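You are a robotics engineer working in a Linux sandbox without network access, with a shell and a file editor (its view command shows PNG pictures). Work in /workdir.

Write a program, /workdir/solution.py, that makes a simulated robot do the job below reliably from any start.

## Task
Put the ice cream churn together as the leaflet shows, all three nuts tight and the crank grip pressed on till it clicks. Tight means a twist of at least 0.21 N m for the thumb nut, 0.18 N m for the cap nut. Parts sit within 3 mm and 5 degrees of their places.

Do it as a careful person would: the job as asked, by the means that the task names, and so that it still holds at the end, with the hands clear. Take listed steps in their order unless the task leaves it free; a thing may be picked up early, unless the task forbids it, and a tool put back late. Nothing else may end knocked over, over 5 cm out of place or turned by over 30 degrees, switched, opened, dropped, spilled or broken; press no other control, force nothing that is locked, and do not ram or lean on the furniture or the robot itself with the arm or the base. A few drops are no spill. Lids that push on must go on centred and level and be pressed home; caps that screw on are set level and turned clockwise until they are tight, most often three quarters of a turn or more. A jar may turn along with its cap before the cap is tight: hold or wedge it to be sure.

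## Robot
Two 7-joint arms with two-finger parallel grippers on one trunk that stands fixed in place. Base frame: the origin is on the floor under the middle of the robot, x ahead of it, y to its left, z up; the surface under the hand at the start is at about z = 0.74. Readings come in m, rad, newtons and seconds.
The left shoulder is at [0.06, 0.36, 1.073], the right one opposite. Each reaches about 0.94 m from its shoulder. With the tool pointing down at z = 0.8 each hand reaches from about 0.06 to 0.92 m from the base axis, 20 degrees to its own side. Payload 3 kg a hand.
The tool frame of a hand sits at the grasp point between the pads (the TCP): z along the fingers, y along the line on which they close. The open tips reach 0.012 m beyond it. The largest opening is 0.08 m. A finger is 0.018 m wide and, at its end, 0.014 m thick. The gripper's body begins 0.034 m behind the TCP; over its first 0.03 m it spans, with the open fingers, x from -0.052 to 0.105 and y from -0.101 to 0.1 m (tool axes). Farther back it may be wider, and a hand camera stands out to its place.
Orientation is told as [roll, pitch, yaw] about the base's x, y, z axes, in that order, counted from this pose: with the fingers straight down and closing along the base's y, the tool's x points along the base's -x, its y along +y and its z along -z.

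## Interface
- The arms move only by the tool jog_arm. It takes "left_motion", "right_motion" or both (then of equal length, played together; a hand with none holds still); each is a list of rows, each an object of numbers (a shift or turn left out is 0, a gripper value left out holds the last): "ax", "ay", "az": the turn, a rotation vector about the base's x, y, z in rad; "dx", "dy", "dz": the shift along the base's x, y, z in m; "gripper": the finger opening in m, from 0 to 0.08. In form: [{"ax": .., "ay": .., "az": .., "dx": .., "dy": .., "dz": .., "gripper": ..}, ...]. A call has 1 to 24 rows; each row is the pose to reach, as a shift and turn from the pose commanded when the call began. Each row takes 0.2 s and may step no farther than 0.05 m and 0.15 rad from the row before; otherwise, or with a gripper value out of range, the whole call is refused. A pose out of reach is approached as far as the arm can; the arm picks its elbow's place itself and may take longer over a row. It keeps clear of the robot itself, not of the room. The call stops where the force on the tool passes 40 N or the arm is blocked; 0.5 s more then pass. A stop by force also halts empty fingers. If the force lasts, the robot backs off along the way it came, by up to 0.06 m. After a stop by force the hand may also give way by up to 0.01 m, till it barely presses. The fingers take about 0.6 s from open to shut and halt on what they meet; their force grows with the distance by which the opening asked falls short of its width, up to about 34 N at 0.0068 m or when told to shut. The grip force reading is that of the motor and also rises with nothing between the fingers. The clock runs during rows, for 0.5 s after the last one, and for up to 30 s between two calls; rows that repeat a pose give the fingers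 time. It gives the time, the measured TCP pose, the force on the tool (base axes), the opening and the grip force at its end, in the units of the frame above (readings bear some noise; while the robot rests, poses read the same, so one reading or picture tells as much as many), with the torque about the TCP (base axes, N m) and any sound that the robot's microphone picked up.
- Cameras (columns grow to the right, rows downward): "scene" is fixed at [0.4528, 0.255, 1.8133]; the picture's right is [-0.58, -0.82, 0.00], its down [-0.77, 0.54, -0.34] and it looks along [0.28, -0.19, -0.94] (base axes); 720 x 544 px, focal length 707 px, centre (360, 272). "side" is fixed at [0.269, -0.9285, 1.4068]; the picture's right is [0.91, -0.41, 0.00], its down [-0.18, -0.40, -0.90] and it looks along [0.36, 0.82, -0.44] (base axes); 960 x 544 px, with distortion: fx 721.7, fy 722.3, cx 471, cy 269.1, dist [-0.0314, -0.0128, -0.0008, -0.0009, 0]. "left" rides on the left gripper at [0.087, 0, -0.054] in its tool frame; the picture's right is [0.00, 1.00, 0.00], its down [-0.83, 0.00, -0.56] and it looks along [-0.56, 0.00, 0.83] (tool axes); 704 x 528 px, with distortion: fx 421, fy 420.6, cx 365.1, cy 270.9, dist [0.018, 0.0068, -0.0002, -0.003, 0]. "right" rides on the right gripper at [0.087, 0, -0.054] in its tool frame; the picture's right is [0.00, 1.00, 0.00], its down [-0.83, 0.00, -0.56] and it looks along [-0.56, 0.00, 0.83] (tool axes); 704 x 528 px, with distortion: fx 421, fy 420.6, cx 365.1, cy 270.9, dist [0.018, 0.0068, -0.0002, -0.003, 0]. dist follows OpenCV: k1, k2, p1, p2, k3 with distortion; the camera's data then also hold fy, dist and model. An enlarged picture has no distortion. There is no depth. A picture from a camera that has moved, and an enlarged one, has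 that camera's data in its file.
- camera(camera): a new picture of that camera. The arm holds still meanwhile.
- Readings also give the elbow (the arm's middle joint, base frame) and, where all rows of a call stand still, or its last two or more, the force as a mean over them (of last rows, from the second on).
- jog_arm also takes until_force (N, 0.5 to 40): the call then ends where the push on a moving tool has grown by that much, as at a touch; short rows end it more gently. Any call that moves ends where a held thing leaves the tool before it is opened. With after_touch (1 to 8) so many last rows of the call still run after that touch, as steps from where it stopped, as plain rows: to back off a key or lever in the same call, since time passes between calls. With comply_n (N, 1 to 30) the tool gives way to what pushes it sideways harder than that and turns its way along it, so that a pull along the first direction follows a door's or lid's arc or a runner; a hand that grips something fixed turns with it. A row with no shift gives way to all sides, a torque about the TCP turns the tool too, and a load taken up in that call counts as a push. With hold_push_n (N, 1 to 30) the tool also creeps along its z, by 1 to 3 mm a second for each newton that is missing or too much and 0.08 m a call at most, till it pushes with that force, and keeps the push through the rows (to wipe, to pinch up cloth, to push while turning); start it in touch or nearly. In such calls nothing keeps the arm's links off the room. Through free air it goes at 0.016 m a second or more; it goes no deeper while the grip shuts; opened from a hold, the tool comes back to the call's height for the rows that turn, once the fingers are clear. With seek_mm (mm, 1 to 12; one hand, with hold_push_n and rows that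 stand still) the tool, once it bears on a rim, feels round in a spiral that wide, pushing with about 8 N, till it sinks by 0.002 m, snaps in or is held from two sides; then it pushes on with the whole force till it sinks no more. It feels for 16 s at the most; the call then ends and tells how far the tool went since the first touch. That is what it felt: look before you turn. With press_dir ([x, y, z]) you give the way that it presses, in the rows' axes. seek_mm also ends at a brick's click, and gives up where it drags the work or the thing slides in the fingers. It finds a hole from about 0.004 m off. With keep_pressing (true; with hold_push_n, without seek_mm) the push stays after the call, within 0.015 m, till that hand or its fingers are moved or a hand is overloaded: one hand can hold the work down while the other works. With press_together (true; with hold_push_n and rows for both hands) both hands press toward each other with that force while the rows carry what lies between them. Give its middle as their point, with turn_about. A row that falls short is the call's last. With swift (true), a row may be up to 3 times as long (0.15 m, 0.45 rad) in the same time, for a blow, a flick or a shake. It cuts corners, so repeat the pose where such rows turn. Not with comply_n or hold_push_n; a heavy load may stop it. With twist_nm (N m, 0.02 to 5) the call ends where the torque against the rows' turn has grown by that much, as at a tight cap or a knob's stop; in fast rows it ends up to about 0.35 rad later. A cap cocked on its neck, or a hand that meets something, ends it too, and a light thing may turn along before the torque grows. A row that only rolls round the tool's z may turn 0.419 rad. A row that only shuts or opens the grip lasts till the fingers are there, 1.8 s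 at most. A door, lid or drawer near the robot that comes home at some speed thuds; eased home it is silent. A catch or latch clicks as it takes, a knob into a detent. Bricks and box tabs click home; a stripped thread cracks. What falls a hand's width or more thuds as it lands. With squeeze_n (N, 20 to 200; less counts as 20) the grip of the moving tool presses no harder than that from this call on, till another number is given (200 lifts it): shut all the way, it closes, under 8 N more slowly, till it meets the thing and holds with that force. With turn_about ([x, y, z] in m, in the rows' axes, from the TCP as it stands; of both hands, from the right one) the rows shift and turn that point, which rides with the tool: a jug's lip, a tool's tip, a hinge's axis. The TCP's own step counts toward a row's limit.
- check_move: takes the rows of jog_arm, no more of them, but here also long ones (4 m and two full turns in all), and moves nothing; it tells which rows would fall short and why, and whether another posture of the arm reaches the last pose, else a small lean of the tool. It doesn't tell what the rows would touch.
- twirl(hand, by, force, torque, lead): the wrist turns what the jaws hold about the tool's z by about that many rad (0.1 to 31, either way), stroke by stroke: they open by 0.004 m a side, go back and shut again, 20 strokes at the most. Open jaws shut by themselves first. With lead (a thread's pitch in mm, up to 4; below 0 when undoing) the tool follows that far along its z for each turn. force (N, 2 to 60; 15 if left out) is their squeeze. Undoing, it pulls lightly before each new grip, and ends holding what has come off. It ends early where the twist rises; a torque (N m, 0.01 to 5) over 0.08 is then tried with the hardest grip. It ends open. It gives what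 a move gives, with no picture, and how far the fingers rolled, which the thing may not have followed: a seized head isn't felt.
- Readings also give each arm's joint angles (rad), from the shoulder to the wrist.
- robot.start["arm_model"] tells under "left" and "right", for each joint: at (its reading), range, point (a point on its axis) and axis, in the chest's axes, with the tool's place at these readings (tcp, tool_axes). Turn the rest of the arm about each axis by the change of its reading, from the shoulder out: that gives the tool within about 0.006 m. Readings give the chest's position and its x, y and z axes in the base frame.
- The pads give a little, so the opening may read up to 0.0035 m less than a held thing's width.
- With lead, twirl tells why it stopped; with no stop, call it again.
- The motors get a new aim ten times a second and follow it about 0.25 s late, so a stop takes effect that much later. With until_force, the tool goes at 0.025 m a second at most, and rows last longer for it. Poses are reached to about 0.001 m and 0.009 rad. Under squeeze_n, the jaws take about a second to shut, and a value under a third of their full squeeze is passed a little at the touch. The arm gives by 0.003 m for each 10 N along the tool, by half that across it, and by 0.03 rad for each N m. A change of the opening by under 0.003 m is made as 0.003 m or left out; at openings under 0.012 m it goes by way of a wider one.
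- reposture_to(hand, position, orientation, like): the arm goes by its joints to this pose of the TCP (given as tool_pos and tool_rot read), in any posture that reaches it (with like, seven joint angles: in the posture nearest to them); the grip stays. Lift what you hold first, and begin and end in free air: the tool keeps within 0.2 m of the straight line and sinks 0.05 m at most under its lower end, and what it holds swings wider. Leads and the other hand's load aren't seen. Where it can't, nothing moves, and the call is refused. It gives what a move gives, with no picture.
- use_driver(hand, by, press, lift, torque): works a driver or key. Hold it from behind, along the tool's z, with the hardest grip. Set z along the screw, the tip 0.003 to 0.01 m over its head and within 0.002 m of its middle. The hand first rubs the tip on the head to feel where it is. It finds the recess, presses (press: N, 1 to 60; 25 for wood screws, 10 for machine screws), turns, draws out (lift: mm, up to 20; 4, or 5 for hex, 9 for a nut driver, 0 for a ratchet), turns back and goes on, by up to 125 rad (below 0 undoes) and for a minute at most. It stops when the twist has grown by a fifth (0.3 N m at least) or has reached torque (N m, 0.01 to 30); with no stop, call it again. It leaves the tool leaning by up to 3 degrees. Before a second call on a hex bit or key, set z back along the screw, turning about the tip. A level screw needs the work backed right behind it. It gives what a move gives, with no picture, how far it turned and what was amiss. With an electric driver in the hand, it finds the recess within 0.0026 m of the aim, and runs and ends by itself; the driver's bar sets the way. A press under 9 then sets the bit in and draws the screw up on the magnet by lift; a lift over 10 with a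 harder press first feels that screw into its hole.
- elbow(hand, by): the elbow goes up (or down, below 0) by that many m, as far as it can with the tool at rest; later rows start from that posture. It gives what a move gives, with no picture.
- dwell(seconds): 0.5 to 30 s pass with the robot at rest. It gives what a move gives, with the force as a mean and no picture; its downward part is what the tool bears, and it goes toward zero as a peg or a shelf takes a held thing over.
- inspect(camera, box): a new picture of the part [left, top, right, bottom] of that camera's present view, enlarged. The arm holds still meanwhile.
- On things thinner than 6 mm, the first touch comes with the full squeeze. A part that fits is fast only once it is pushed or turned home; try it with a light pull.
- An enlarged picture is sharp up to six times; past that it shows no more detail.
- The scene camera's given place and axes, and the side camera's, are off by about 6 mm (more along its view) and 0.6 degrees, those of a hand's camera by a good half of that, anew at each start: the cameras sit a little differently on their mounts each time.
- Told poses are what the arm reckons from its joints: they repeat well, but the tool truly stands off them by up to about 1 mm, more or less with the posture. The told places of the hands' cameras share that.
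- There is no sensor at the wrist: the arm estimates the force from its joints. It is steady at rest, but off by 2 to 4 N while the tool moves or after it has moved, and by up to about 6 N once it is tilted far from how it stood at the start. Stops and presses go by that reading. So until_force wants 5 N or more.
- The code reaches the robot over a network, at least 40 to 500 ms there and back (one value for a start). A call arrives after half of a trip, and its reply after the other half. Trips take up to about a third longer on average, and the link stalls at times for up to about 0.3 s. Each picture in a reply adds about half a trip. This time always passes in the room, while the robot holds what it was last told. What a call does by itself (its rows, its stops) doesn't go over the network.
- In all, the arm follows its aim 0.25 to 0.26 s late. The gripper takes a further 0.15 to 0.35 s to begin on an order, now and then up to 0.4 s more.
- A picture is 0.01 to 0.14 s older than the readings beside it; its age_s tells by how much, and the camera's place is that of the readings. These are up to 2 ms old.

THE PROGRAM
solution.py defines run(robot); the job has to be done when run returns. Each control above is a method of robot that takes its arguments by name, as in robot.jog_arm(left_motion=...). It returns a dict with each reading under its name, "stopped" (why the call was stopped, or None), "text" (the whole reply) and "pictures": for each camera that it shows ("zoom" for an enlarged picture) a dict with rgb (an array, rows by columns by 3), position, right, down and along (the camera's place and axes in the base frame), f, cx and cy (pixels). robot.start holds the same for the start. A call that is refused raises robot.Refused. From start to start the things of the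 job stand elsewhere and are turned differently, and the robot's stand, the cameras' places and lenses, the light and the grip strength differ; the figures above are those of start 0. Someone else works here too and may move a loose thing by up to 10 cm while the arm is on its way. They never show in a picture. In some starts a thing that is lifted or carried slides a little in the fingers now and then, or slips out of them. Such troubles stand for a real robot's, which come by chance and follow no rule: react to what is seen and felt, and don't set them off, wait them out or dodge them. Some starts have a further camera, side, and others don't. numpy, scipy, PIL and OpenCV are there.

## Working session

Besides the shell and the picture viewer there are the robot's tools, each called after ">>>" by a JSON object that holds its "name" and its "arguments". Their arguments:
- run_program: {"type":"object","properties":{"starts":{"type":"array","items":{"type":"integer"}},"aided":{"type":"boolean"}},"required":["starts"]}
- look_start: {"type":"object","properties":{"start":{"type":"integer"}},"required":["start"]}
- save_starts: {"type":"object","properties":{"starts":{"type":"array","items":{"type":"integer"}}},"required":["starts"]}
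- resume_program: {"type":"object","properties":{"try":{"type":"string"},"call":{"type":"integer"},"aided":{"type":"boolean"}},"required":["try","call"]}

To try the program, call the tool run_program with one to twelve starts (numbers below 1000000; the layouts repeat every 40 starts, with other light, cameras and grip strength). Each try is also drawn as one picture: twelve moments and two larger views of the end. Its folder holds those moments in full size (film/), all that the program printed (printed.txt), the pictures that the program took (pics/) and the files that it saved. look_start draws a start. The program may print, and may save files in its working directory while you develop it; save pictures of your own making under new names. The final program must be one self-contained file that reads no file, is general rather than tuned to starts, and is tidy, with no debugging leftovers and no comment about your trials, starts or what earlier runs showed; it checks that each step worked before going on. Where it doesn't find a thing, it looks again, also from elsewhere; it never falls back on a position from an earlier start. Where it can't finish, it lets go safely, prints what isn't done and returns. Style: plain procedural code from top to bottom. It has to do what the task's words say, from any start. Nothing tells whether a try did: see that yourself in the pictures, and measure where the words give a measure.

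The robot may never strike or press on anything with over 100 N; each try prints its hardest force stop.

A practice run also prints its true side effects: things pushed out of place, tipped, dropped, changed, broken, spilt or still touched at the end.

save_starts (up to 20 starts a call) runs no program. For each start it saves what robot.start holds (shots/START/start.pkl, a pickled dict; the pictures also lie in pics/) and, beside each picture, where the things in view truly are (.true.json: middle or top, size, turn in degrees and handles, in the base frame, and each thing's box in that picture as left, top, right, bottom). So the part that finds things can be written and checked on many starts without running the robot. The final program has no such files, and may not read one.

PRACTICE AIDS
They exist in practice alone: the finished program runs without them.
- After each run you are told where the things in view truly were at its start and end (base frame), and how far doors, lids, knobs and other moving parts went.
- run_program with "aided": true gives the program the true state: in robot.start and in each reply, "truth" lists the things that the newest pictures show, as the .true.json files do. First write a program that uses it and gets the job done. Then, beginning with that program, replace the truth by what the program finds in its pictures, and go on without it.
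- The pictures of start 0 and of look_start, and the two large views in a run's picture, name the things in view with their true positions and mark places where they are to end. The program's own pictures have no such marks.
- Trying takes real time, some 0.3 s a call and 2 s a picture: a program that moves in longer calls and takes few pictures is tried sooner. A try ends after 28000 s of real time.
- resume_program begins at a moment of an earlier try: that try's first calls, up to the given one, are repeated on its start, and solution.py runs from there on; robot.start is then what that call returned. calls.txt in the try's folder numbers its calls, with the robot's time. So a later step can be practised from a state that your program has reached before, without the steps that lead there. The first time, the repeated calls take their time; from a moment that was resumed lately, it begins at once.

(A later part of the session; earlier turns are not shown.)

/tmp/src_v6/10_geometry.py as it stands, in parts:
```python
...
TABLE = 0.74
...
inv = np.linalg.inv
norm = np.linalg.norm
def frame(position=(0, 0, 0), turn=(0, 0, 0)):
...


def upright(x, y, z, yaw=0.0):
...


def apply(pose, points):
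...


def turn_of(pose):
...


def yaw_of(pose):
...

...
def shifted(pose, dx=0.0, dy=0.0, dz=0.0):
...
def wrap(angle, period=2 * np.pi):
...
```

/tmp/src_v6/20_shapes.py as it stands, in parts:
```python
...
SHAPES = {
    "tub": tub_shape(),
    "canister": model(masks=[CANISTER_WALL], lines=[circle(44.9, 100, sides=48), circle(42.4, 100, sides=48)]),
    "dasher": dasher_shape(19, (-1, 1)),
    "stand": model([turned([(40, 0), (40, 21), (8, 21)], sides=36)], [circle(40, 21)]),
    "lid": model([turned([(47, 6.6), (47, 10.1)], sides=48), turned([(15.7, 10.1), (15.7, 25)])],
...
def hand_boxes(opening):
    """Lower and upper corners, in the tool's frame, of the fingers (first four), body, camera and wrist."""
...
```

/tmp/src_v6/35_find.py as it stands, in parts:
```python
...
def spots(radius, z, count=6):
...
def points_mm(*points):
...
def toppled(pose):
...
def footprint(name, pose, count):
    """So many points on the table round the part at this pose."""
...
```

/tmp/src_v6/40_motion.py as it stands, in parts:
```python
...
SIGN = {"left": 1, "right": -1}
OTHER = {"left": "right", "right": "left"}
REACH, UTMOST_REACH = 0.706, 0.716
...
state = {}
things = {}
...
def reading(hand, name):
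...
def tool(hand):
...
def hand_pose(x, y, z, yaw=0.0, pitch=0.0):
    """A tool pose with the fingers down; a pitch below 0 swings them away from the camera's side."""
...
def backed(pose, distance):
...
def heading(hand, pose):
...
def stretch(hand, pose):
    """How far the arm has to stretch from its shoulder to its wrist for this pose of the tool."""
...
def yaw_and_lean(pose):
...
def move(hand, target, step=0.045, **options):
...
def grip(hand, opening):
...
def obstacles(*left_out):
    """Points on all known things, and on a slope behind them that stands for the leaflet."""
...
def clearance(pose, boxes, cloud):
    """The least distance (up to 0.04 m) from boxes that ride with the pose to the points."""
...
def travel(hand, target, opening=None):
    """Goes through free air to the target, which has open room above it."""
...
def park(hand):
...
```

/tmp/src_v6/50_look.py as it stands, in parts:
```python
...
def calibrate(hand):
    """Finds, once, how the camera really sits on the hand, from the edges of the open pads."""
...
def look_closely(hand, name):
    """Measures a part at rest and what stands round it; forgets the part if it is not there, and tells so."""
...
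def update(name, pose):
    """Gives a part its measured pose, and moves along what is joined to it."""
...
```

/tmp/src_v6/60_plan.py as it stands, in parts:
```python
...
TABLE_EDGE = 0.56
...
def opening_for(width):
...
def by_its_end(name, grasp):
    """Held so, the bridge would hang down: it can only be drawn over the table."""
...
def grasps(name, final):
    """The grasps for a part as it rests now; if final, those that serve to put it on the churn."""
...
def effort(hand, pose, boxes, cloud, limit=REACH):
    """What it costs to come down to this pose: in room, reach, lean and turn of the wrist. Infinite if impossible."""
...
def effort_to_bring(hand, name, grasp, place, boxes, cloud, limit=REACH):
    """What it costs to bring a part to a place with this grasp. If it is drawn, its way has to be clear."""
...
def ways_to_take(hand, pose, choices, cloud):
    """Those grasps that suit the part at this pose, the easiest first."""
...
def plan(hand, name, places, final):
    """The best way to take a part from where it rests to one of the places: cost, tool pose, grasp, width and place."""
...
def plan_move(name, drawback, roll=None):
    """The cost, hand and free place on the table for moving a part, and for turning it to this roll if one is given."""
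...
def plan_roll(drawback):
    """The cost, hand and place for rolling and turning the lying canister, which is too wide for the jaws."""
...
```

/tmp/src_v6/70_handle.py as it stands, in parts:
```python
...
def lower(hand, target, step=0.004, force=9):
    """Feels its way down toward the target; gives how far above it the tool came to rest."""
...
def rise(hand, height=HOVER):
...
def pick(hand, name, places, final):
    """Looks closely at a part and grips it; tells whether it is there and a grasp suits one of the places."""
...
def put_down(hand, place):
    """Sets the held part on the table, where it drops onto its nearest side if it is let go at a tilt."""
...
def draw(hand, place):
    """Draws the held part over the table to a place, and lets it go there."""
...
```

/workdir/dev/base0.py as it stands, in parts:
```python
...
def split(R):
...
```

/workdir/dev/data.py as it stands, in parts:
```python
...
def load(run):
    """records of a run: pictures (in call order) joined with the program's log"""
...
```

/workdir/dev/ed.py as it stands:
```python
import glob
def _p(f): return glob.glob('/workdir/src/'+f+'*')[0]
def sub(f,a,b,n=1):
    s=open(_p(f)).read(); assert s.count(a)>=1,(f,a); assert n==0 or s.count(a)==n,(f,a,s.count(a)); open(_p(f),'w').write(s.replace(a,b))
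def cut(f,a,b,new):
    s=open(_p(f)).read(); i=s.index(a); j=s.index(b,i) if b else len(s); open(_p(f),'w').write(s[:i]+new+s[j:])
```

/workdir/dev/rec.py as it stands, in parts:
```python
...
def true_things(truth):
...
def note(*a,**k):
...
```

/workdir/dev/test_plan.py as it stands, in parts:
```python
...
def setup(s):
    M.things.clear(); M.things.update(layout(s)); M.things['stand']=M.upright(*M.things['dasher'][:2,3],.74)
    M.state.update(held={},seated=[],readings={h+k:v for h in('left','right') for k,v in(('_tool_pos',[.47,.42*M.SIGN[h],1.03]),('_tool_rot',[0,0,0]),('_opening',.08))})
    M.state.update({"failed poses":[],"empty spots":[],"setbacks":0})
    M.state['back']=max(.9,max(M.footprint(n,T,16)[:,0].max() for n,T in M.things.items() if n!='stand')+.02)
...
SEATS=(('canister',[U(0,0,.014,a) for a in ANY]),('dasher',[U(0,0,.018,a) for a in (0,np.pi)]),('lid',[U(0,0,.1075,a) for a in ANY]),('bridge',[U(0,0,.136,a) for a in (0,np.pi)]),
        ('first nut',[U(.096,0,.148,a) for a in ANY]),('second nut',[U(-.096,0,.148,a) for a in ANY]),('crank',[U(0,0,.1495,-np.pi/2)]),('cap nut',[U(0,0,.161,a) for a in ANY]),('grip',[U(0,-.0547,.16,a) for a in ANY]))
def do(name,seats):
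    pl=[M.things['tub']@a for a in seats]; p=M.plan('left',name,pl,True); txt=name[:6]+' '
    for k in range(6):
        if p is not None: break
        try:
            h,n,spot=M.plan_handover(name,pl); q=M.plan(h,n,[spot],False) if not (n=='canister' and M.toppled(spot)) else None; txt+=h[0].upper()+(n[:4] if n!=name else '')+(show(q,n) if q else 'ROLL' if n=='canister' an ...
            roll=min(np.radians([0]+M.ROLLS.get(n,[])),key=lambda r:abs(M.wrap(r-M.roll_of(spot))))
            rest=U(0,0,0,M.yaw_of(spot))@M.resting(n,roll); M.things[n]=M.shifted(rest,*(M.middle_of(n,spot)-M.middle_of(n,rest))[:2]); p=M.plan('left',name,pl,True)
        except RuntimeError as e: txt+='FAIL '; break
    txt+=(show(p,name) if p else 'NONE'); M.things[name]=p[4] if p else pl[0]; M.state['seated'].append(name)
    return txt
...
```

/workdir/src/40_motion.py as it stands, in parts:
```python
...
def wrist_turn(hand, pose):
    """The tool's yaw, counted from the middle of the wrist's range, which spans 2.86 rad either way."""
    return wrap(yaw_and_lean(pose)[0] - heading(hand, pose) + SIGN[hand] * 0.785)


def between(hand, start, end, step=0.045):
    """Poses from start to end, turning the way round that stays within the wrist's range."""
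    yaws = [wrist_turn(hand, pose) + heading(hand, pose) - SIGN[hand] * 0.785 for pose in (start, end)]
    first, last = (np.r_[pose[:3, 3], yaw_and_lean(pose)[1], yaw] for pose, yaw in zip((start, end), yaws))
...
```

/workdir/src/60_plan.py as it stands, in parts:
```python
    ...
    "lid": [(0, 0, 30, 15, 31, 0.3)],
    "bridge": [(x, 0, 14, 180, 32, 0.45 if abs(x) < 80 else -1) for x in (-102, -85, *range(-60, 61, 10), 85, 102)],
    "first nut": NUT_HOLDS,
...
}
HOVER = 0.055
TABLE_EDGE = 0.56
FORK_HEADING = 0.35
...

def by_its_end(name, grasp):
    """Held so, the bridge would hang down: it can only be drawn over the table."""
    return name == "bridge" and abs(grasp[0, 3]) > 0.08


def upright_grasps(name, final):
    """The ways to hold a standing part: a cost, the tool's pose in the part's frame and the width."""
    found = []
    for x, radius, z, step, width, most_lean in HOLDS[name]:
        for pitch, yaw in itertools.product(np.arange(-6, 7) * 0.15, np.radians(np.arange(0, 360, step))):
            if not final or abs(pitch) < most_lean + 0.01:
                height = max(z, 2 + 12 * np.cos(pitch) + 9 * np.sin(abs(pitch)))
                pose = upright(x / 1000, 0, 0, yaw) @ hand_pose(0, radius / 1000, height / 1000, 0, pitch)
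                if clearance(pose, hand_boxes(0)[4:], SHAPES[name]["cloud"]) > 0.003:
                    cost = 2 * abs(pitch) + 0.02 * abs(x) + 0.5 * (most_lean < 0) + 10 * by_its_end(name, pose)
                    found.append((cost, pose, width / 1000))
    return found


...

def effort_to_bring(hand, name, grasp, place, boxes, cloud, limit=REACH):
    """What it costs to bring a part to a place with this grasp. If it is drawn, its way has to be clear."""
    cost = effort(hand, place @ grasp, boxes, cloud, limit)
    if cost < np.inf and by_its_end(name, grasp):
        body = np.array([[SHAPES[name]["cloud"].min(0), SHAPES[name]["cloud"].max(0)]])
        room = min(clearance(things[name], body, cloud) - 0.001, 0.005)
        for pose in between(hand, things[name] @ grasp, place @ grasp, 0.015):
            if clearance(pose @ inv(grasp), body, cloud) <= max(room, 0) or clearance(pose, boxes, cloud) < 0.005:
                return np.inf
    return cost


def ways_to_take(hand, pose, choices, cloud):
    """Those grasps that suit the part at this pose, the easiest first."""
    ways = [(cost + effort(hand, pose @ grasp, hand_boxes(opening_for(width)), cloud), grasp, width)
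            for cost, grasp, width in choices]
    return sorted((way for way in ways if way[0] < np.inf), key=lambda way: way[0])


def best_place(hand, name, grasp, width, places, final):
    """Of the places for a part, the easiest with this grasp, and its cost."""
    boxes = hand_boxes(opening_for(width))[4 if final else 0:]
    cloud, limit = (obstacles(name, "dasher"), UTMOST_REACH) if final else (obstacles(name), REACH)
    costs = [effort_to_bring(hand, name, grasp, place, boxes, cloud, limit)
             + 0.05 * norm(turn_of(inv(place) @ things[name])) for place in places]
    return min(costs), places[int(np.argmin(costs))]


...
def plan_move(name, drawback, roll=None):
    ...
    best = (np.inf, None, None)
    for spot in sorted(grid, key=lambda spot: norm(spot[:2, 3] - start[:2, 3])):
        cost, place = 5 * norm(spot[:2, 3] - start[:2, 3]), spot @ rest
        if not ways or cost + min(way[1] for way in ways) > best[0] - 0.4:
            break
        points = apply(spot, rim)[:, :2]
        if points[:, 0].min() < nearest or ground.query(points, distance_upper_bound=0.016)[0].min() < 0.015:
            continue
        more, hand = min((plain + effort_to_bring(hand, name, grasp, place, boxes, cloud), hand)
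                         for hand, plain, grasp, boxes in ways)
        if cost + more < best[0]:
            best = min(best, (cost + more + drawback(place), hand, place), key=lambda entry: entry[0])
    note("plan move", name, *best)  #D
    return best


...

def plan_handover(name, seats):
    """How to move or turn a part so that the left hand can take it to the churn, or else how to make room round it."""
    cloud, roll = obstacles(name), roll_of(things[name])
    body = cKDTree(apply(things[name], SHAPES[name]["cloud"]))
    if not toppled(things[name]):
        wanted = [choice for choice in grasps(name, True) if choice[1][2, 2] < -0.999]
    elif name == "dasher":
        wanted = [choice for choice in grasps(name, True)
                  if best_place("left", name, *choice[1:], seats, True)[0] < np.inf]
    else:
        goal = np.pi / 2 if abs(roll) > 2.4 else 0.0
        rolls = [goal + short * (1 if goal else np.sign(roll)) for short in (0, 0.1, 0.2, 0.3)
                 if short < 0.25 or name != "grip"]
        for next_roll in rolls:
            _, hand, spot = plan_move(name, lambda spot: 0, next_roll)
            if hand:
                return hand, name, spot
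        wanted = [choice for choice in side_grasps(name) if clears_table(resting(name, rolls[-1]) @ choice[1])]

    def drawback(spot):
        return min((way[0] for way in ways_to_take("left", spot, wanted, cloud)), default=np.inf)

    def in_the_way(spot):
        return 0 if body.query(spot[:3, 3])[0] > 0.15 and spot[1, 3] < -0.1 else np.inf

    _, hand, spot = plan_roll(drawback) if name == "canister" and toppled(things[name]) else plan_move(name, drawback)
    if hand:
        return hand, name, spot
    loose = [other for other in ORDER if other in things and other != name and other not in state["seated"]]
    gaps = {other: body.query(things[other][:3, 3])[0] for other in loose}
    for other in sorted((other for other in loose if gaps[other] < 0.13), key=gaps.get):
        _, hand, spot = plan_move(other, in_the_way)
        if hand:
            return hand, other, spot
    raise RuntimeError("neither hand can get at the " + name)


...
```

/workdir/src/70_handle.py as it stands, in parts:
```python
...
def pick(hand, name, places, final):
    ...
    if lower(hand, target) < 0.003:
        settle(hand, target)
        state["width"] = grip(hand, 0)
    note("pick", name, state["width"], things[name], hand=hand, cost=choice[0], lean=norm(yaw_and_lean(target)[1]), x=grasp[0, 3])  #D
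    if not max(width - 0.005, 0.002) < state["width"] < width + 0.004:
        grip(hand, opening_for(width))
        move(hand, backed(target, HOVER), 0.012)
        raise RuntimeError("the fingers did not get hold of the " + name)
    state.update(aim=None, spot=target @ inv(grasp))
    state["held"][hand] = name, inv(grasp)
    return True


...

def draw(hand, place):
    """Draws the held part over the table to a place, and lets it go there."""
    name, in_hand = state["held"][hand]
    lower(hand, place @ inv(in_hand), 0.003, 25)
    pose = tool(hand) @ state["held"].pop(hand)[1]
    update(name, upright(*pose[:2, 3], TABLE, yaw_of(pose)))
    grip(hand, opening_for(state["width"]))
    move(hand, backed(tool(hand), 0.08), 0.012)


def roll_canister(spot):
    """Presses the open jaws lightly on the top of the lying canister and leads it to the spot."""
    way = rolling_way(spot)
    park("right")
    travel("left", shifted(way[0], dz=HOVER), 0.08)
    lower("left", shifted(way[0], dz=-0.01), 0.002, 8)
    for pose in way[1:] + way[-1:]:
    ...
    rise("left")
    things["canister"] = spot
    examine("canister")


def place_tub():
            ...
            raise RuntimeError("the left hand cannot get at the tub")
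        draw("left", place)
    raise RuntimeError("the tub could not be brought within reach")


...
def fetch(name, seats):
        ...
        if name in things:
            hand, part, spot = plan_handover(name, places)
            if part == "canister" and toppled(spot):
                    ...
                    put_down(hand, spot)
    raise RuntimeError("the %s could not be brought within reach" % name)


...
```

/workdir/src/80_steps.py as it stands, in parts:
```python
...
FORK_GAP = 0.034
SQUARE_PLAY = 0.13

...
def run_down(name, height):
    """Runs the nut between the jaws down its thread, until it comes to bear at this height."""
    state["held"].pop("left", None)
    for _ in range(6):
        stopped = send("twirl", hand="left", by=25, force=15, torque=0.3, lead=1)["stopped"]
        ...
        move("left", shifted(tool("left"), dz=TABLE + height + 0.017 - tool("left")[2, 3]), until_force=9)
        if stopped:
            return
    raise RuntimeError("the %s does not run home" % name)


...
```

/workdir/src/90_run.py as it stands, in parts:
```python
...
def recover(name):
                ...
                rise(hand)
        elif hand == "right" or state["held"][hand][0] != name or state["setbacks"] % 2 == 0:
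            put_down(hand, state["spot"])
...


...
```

View /workdir/pics/m.png

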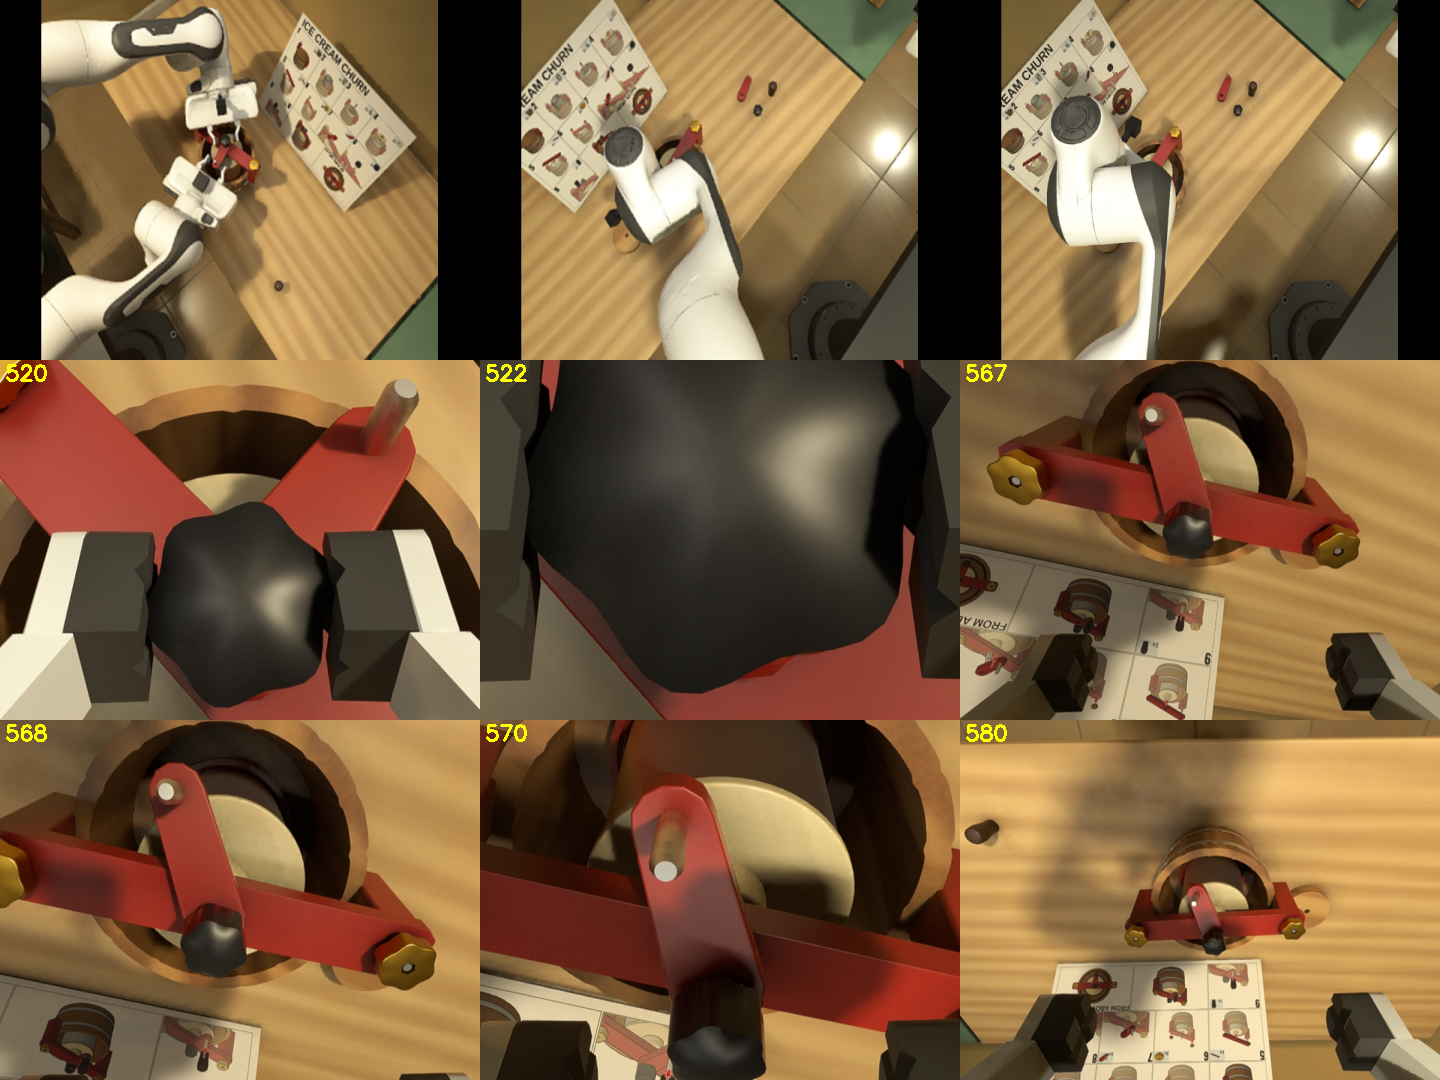

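```bash
cd /workdir/dev; python3 - <<'E'
import pickle
st=pickle.load(open('/workdir/shots/0/start.pkl','rb'))
for h in('left','right'): print([ (round(j['at'],2),j['range']) for j in (st['arm_model'][h]['joints'] if 'joints' in st['arm_model'][h] else st['arm_model'][h])])
E
python3 - <<'E'
from ed import *
# --- end holds out, dragging in
sub('60','''    "bridge": [(x, 0, 14, 180, 32, 0.45 if abs(x) < 80 else -1) for x in (-102, -85, *range(-60, 61, 10), 85, 102)],''','''    "bridge": [(x, 0, 14, 180, 32, 0.45) for x in range(-60, 61, 10)],''')
cut('60','def by_its_end(','def upright_grasps','')
sub('60','''                    cost = 2 * abs(pitch) + 0.02 * abs(x) + 0.5 * (most_lean < 0) + 10 * by_its_end(name, pose)
                    found.append((cost, pose, width / 1000))
''','''                    found.append((2 * abs(pitch) + 0.02 * abs(x) + 0.5 * (most_lean < 0), pose, width / 1000))
''')
cut('60','def effort_to_bring(','def ways_to_take','')
sub('60','''    costs = [effort_to_bring(hand, name, grasp, place, boxes, cloud, limit)
             + 0.05 * norm(turn_of(inv(place) @ things[name])) for place in places]''','''    costs = [effort(hand, place @ grasp, boxes, cloud, limit) + 0.05 * norm(turn_of(inv(place) @ things[name]))
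             for place in places]''')
sub('60','''        more, hand = min((plain + effort_to_bring(hand, name, grasp, place, boxes, cloud), hand)
                         for hand, plain, grasp, boxes in ways)
''','''        more, hand = min((plain + effort(hand, place @ grasp, boxes, cloud), hand) for hand, plain, grasp, boxes in ways)
''')
sub('60','''HOVER = 0.055
''','''# Spots on the flat tops on which the shut fingers can press to drag a part that cannot be gripped where it lies.
FLATS = {"bridge": points_mm(*[(x, 0, 12) for x in (-70, -25, 25, 70)]),
         "crank": points_mm(*[(x, y, 11.5) for x in (12, 28) for y in (-5, 0, 5)])}
HOVER = 0.055
''')
cut('60','def plan_handover(','    cloud, roll = obstacles(name), roll_of','''def pressing_poses(name, cloud):
    """The hands and poses with which the shut fingertips can press on the flat top of a part, the easiest first."""
    ways, boxes = [], hand_boxes(0)
    body = apply(things[name], SHAPES[name]["cloud"])
    for hand, spot, yaw, pitch in itertools.product(SIGN, FLATS[name], np.arange(24) * np.pi / 12, np.arange(-6, 7) * 0.15):
        pose = hand_pose(*apply(things[name], spot), yaw, pitch)
        pose = pose @ frame((0.007 * np.sign(pose[2, 0].round(3)), 0, -0.011))
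        cost = 2 * abs(pitch) + 10 * abs(spot[0]) + effort(hand, pose, boxes, cloud, UTMOST_REACH - 0.002)
        if cost < np.inf and clearance(shifted(pose, dz=0.008), boxes, body) > 0.003:
            ways.append((cost, hand, pose))
    return sorted(ways, key=lambda way: way[0])


def plan_drag(name):
    """The hand, its pose and the shift for dragging a part by its top to where it can be gripped, if there are any."""
    start, cloud, choices = things[name], obstacles(name), grasps(name, False)
    room, body, options = cKDTree(cloud), apply(start, SHAPES[name]["cloud"][::2]), []
    for shift in np.vstack([spots(distance, 0, 16) for distance in (45, 70, 100)]):
        gaps = [room.query(body + share * shift, distance_upper_bound=0.01)[0].min() for share in np.linspace(0, 1, 9)]
        if min(gaps) > min(gaps[0], 0.008) - 0.002 and (body + shift)[:, 0].min() > TABLE_EDGE:
            costs = [way[0] for hand in SIGN for way in ways_to_take(hand, shifted(start, *shift), choices, cloud)]
            options += [(min(costs) + 10 * norm(shift), shift)] if costs else []
    ways = pressing_poses(name, cloud) if options else []
    for _, shift in sorted(options, key=lambda option: option[0]):
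        for _, hand, pose in ways[:60]:
            if all(effort(hand, shifted(pose, *share * shift), hand_boxes(0), cloud, UTMOST_REACH) < np.inf
                   for share in (1, 0.75, 0.5, 0.25)):
                return hand, pose, shift
    return None


def plan_handover(name, seats):
    """How to move or turn a part so that the left hand can take it to the churn, or else how to make room round it.

    Gives the function that does it, and its arguments.
    """
''')
sub('60','''            if hand:
                return hand, name, spot
        wanted''','''            if hand:
                return move_over, hand, name, spot
        wanted''')
sub('60','''    _, hand, spot = plan_roll(drawback) if name == "canister" and toppled(things[name]) else plan_move(name, drawback)
    if hand:
        return hand, name, spot
''','''    rolling = name == "canister" and toppled(things[name])
    _, hand, spot = plan_roll(drawback) if rolling else plan_move(name, drawback)
    if hand:
        return (roll_canister, spot) if rolling else (move_over, hand, name, spot)
    way = plan_drag(name) if name in FLATS and not toppled(things[name]) else None
    if way:
        return drag, name, *way
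''')
sub('60','''            return hand, other, spot''','''            return move_over, hand, other, spot''')
cut('70','def draw(hand, place):','def roll_canister','''def move_over(hand, name, spot):
    if pick(hand, name, [spot], False):
        rise(hand)
        put_down(hand, spot)


def drag(name, hand, pose, shift):
    """Presses the shut fingertips on a part, from this pose, and drags it over the table."""
    on_part = inv(things[name]) @ pose
    park(OTHER[hand])
    calibrate(hand)
    travel(hand, backed(pose, HOVER), 0.0)
    if look_closely(hand, name) and norm((things[name] @ on_part - pose)[:3, 3]) < 0.008:
        pose = things[name] @ on_part
        move(hand, backed(pose, HOVER))
        lower(hand, shifted(pose, dz=0.008))
        lower(hand, shifted(pose, dz=-0.004), 0.002, 8)
        note("drag", name, things[name], hand=hand, shift=shift, at=tool(hand)[:3, 3] - pose[:3, 3], lean=norm(yaw_and_lean(pose)[1]), stretch=stretch(hand, pose) * 10, force=np.array(reading(hand, "wrist_force")) / 1000)  #D
        move(hand, shifted(tool(hand), *shift), 0.004, hold_push_n=10, press_dir=[0, 0, -1])
        note("dragged", name, at=tool(hand)[:3, 3] - pose[:3, 3], force=np.array(reading(hand, "wrist_force")) / 1000)  #D
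        move(hand, backed(tool(hand), HOVER), 0.012)
        things[name] = shifted(things[name], *shift)
        look_closely(hand, name)


''')
sub('70','''        draw("left", place)
''','''        lower("left", place @ inv(state["held"]["left"][1]), 0.003, 25)
        pose = tool("left") @ state["held"].pop("left")[1]
        update("tub", upright(*pose[:2, 3], TABLE, yaw_of(pose)))
        grip("left", opening_for(state["width"]))
        rise("left", 0.08)
''')
cut('70','''            hand, part, spot = plan_handover(name, places)''','''    raise RuntimeError("the %s could not be brought within reach" % name)''','''            action, *arguments = plan_handover(name, places)
            action(*arguments)
''')
# --- only a grasp meant for the churn is kept after a setback
sub('70','''    state.update(aim=None, spot=target @ inv(grasp))''','''    state.update(aim=None, spot=target @ inv(grasp), final=final)''')
sub('90','''        elif hand == "right" or state["held"][hand][0] != name or state["setbacks"] % 2 == 0:''','''        elif not state["final"] or state["held"][hand][0] != name or state["setbacks"] % 2 == 0:''')
# --- wrist
sub('40','''    """The tool's yaw, counted from the middle of the wrist's range, which spans 2.86 rad either way."""
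    return wrap(yaw_and_lean(pose)[0] - heading(hand, pose) + SIGN[hand] * 0.785)
''','''    """The tool's yaw, counted from the middle of the wrist's range, which spans 2.86 rad either way.

    A yaw beyond the ends of that range is counted to the side on which the wrist stands now.
    """
    side = 0.2 * SIGN[hand] * (reading(hand, "joint angles")[6] + 0.785)
    return side + wrap(yaw_and_lean(pose)[0] - heading(hand, pose) + SIGN[hand] * 0.785 - side)
''')
sub('80','''    """Runs the nut between the jaws down its thread, until it comes to bear at this height."""
    state["held"].pop("left", None)
    for _ in range(6):''','''    """Runs the nut between the jaws down its thread, until it comes to bear or has had the turns for this height."""
    state["held"].pop("left", None)
    for _ in range(4):''')
sub('80','''        if stopped:
            return
    raise RuntimeError("the %s does not run home" % name)
''','''        if stopped:
            break
''')
sub('80','SQUARE_PLAY = 0.13','SQUARE_PLAY = 0.1')
E
sed -i "s/('_opening',.08))})/('_opening',.08),('_joint angles',[0,0,0,2,0,1,0]))})/" test_plan.py
python3 - <<'E'
s=open('/workdir/dev/test_plan.py').read()
s=s.replace("h,n,spot=M.plan_handover(name,pl); q=","""act,*arg=M.plan_handover(name,pl)
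            if act is M.drag:
                txt+='DRAG%s(l%.2f s%.3f)%s '%(arg[1][0].upper(),np.linalg.norm(M.yaw_and_lean(arg[2])[1]),M.stretch(arg[1],arg[2]),(arg[3][:2]*1000).round()); M.things[name]=M.shifted(M.things[name],*arg[3]); p=M.plan('left',name,pl,True); continue
            h,n,spot=arg if act is M.move_over else ('left',name,arg[0]); q=""")
open('/workdir/dev/test_plan.py','w').write(s)
E
cat > t_new.py <<'E'
from test_plan import *
import re
def parse(txt):
    T=[]
    for n,c,y in re.findall(r'(?:: |; )([a-z ]+) middle \[([^\]]*)\], turned (\S+)',txt):
        c=list(map(float,c.split(','))); T.append(dict(name=n,centre=c,yaw=float(y),foot_top_z=[.744 if n=='dasher' else .74,0]))
    return M.true_things(T)
A31="x: churn tub middle [0.752, 0.153, 0.821], turned -105.0 degrees; churn canister middle [0.612, 0.362, 0.79], turned -95.0 degrees; dasher middle [0.754, 0.351, 0.82], turned -87.0 degrees; canister lid middle [0.75, 0.482, 0.753], turned -65.0 degrees; churn bridge middle [0.803, -0.049, 0.746], turned -3.0 degrees; churn crank middle [0.923, -0.131, 0.758], turned -69.0 degrees; thumb nut middle [0.644, -0.052, 0.747], turned -75.0 degrees; thumb nut middle [0.694, -0.226, 0.747], turned -84.0 degrees; cap nut middle [0.765, -0.115, 0.75], turned -109.0 degrees; crank grip middle [0.64, -0.145, 0.763], turned -57.0 degrees"
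A34="x: churn tub middle [0.702, 0.145, 0.821], turned -83.0 degrees; churn canister middle [0.61, 0.366, 0.79], turned -78.0 degrees; dasher middle [0.745, 0.359, 0.82], turned -95.0 degrees; canister lid middle [0.821, 0.488, 0.753], turned -84.0 degrees; churn bridge middle [0.798, 0.016, 0.746], turned -6.0 degrees; churn crank middle [0.865, -0.164, 0.758], turned -98.0 degrees; thumb nut middle [0.657, -0.102, 0.747], turned -56.0 degrees; thumb nut middle [0.637, -0.185, 0.747], turned -119.0 degrees; cap nut middle [0.645, -0.045, 0.75], turned -53.0 degrees; crank grip middle [0.756, -0.171, 0.763], turned -65.0 degrees"
for A in (A31,A34):
    setup(0); M.things.clear(); M.things.update(parse(A)); M.things['stand']=M.upright(*M.things['dasher'][:2,3],.74)
    M.state['back']=max(.9,max(M.footprint(n,T,16)[:,0].max() for n,T in M.things.items() if n!='stand')+.02)
    for name,seats in SEATS:
        t0=time.time(); print('%s %.0fs'%(do(name,seats),time.time()-t0),end=' | ',flush=True)
    print()
E
(timeout 200 python3 test_moved.py bridge 16 1 v > /tmp/a.txt &); timeout 200 python3 t_new.py; cat /tmp/a.txt | grep -v ' [01]s bridge'
```

```text
canist -0.3(l0.00 x0) 1s | dasher 0.0(l0.00 x0) 0s | lid -0.4(l0.00 x0) 1s | bridge R1.7(l0.15 x0)>600,0 r0 0.1(l0.00 x0) 5s | first  0.1(l0.00 x0) 0s | second R0.1(l0.00 x0)>580,-199 r0 -0.1(l0.00 x0) 7s | crank DRAGR(l0.75 s0.713)[-92. -38.] R2.4(l0.30 x54)>700,-39 r0 0.5(l0.00 x0) 8s | cap nu R0.3(l0.00 x0)>680,-79 r0 0.0(l0.00 x0) 5s | grip -0.1(l0.00 x0) 0s | 
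canist -0.4(l0.00 x0) 1s | dasher 0.1(l0.00 x0) 0s | lid -0.0(l0.00 x0) 1s | bridge DRAGR(l0.45 s0.696)[ -0. -45.] R2.3(l0.15 x0)>720,-39 r0 1.6(l0.00 x-10) 21s | first  0.0(l0.00 x0) 0s | second R0.1(l0.00 x0)>620,-159 r0 0.2(l0.00 x0) 2s | crank R2.5(l0.30 x54)>680,-99 r0 0.7(l0.00 x0) 4s | cap nu 0.3(l0.00 x0) 0s | grip R-0.3(l0.00 x0)>680,-99 r0 0.0(l0.00 x0) 5s | 
4 7 753,25 y5 tub 731,159 24s bridge DRAGR(l0.45 s0.585)[-49. -49.] 1.0(l0.00 x-50)
5 12 753,-19 y-1 tub 735,160 22s bridge DRAGR(l0.00 s0.671)[ -0. -45.] 1.8(l0.30)
Traceback (most recent call last):
  File "<stdin>", line 3, in <module>
TypeError: string indices must be integers, not 'str'
```

```bash
cd /workdir; ls; cat dev/mk; wc -l src/*
```

```text
dev
pics
runs
shots
show.py
solution.py
src
start0
#!/bin/bash
# dev/mk [extra.py]: builds solution.py with the logging; dev/mk final: without
cd /workdir
if [ "$1" = final ]; then cat src/*.py | grep -v '#D$' > solution.py
else cat src/*.py dev/rec.py "$@" > solution.py; fi
python3 -c "compile(open('/workdir/solution.py').read(),'s','exec')" && wc -l solution.py
   61 src/10_geometry.py
  134 src/20_shapes.py
  168 src/30_fit.py
  162 src/35_find.py
  204 src/40_motion.py
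  228 src/50_look.py
  317 src/60_plan.py
  220 src/70_handle.py
  364 src/80_steps.py
   63 src/90_run.py
 1921 total
```

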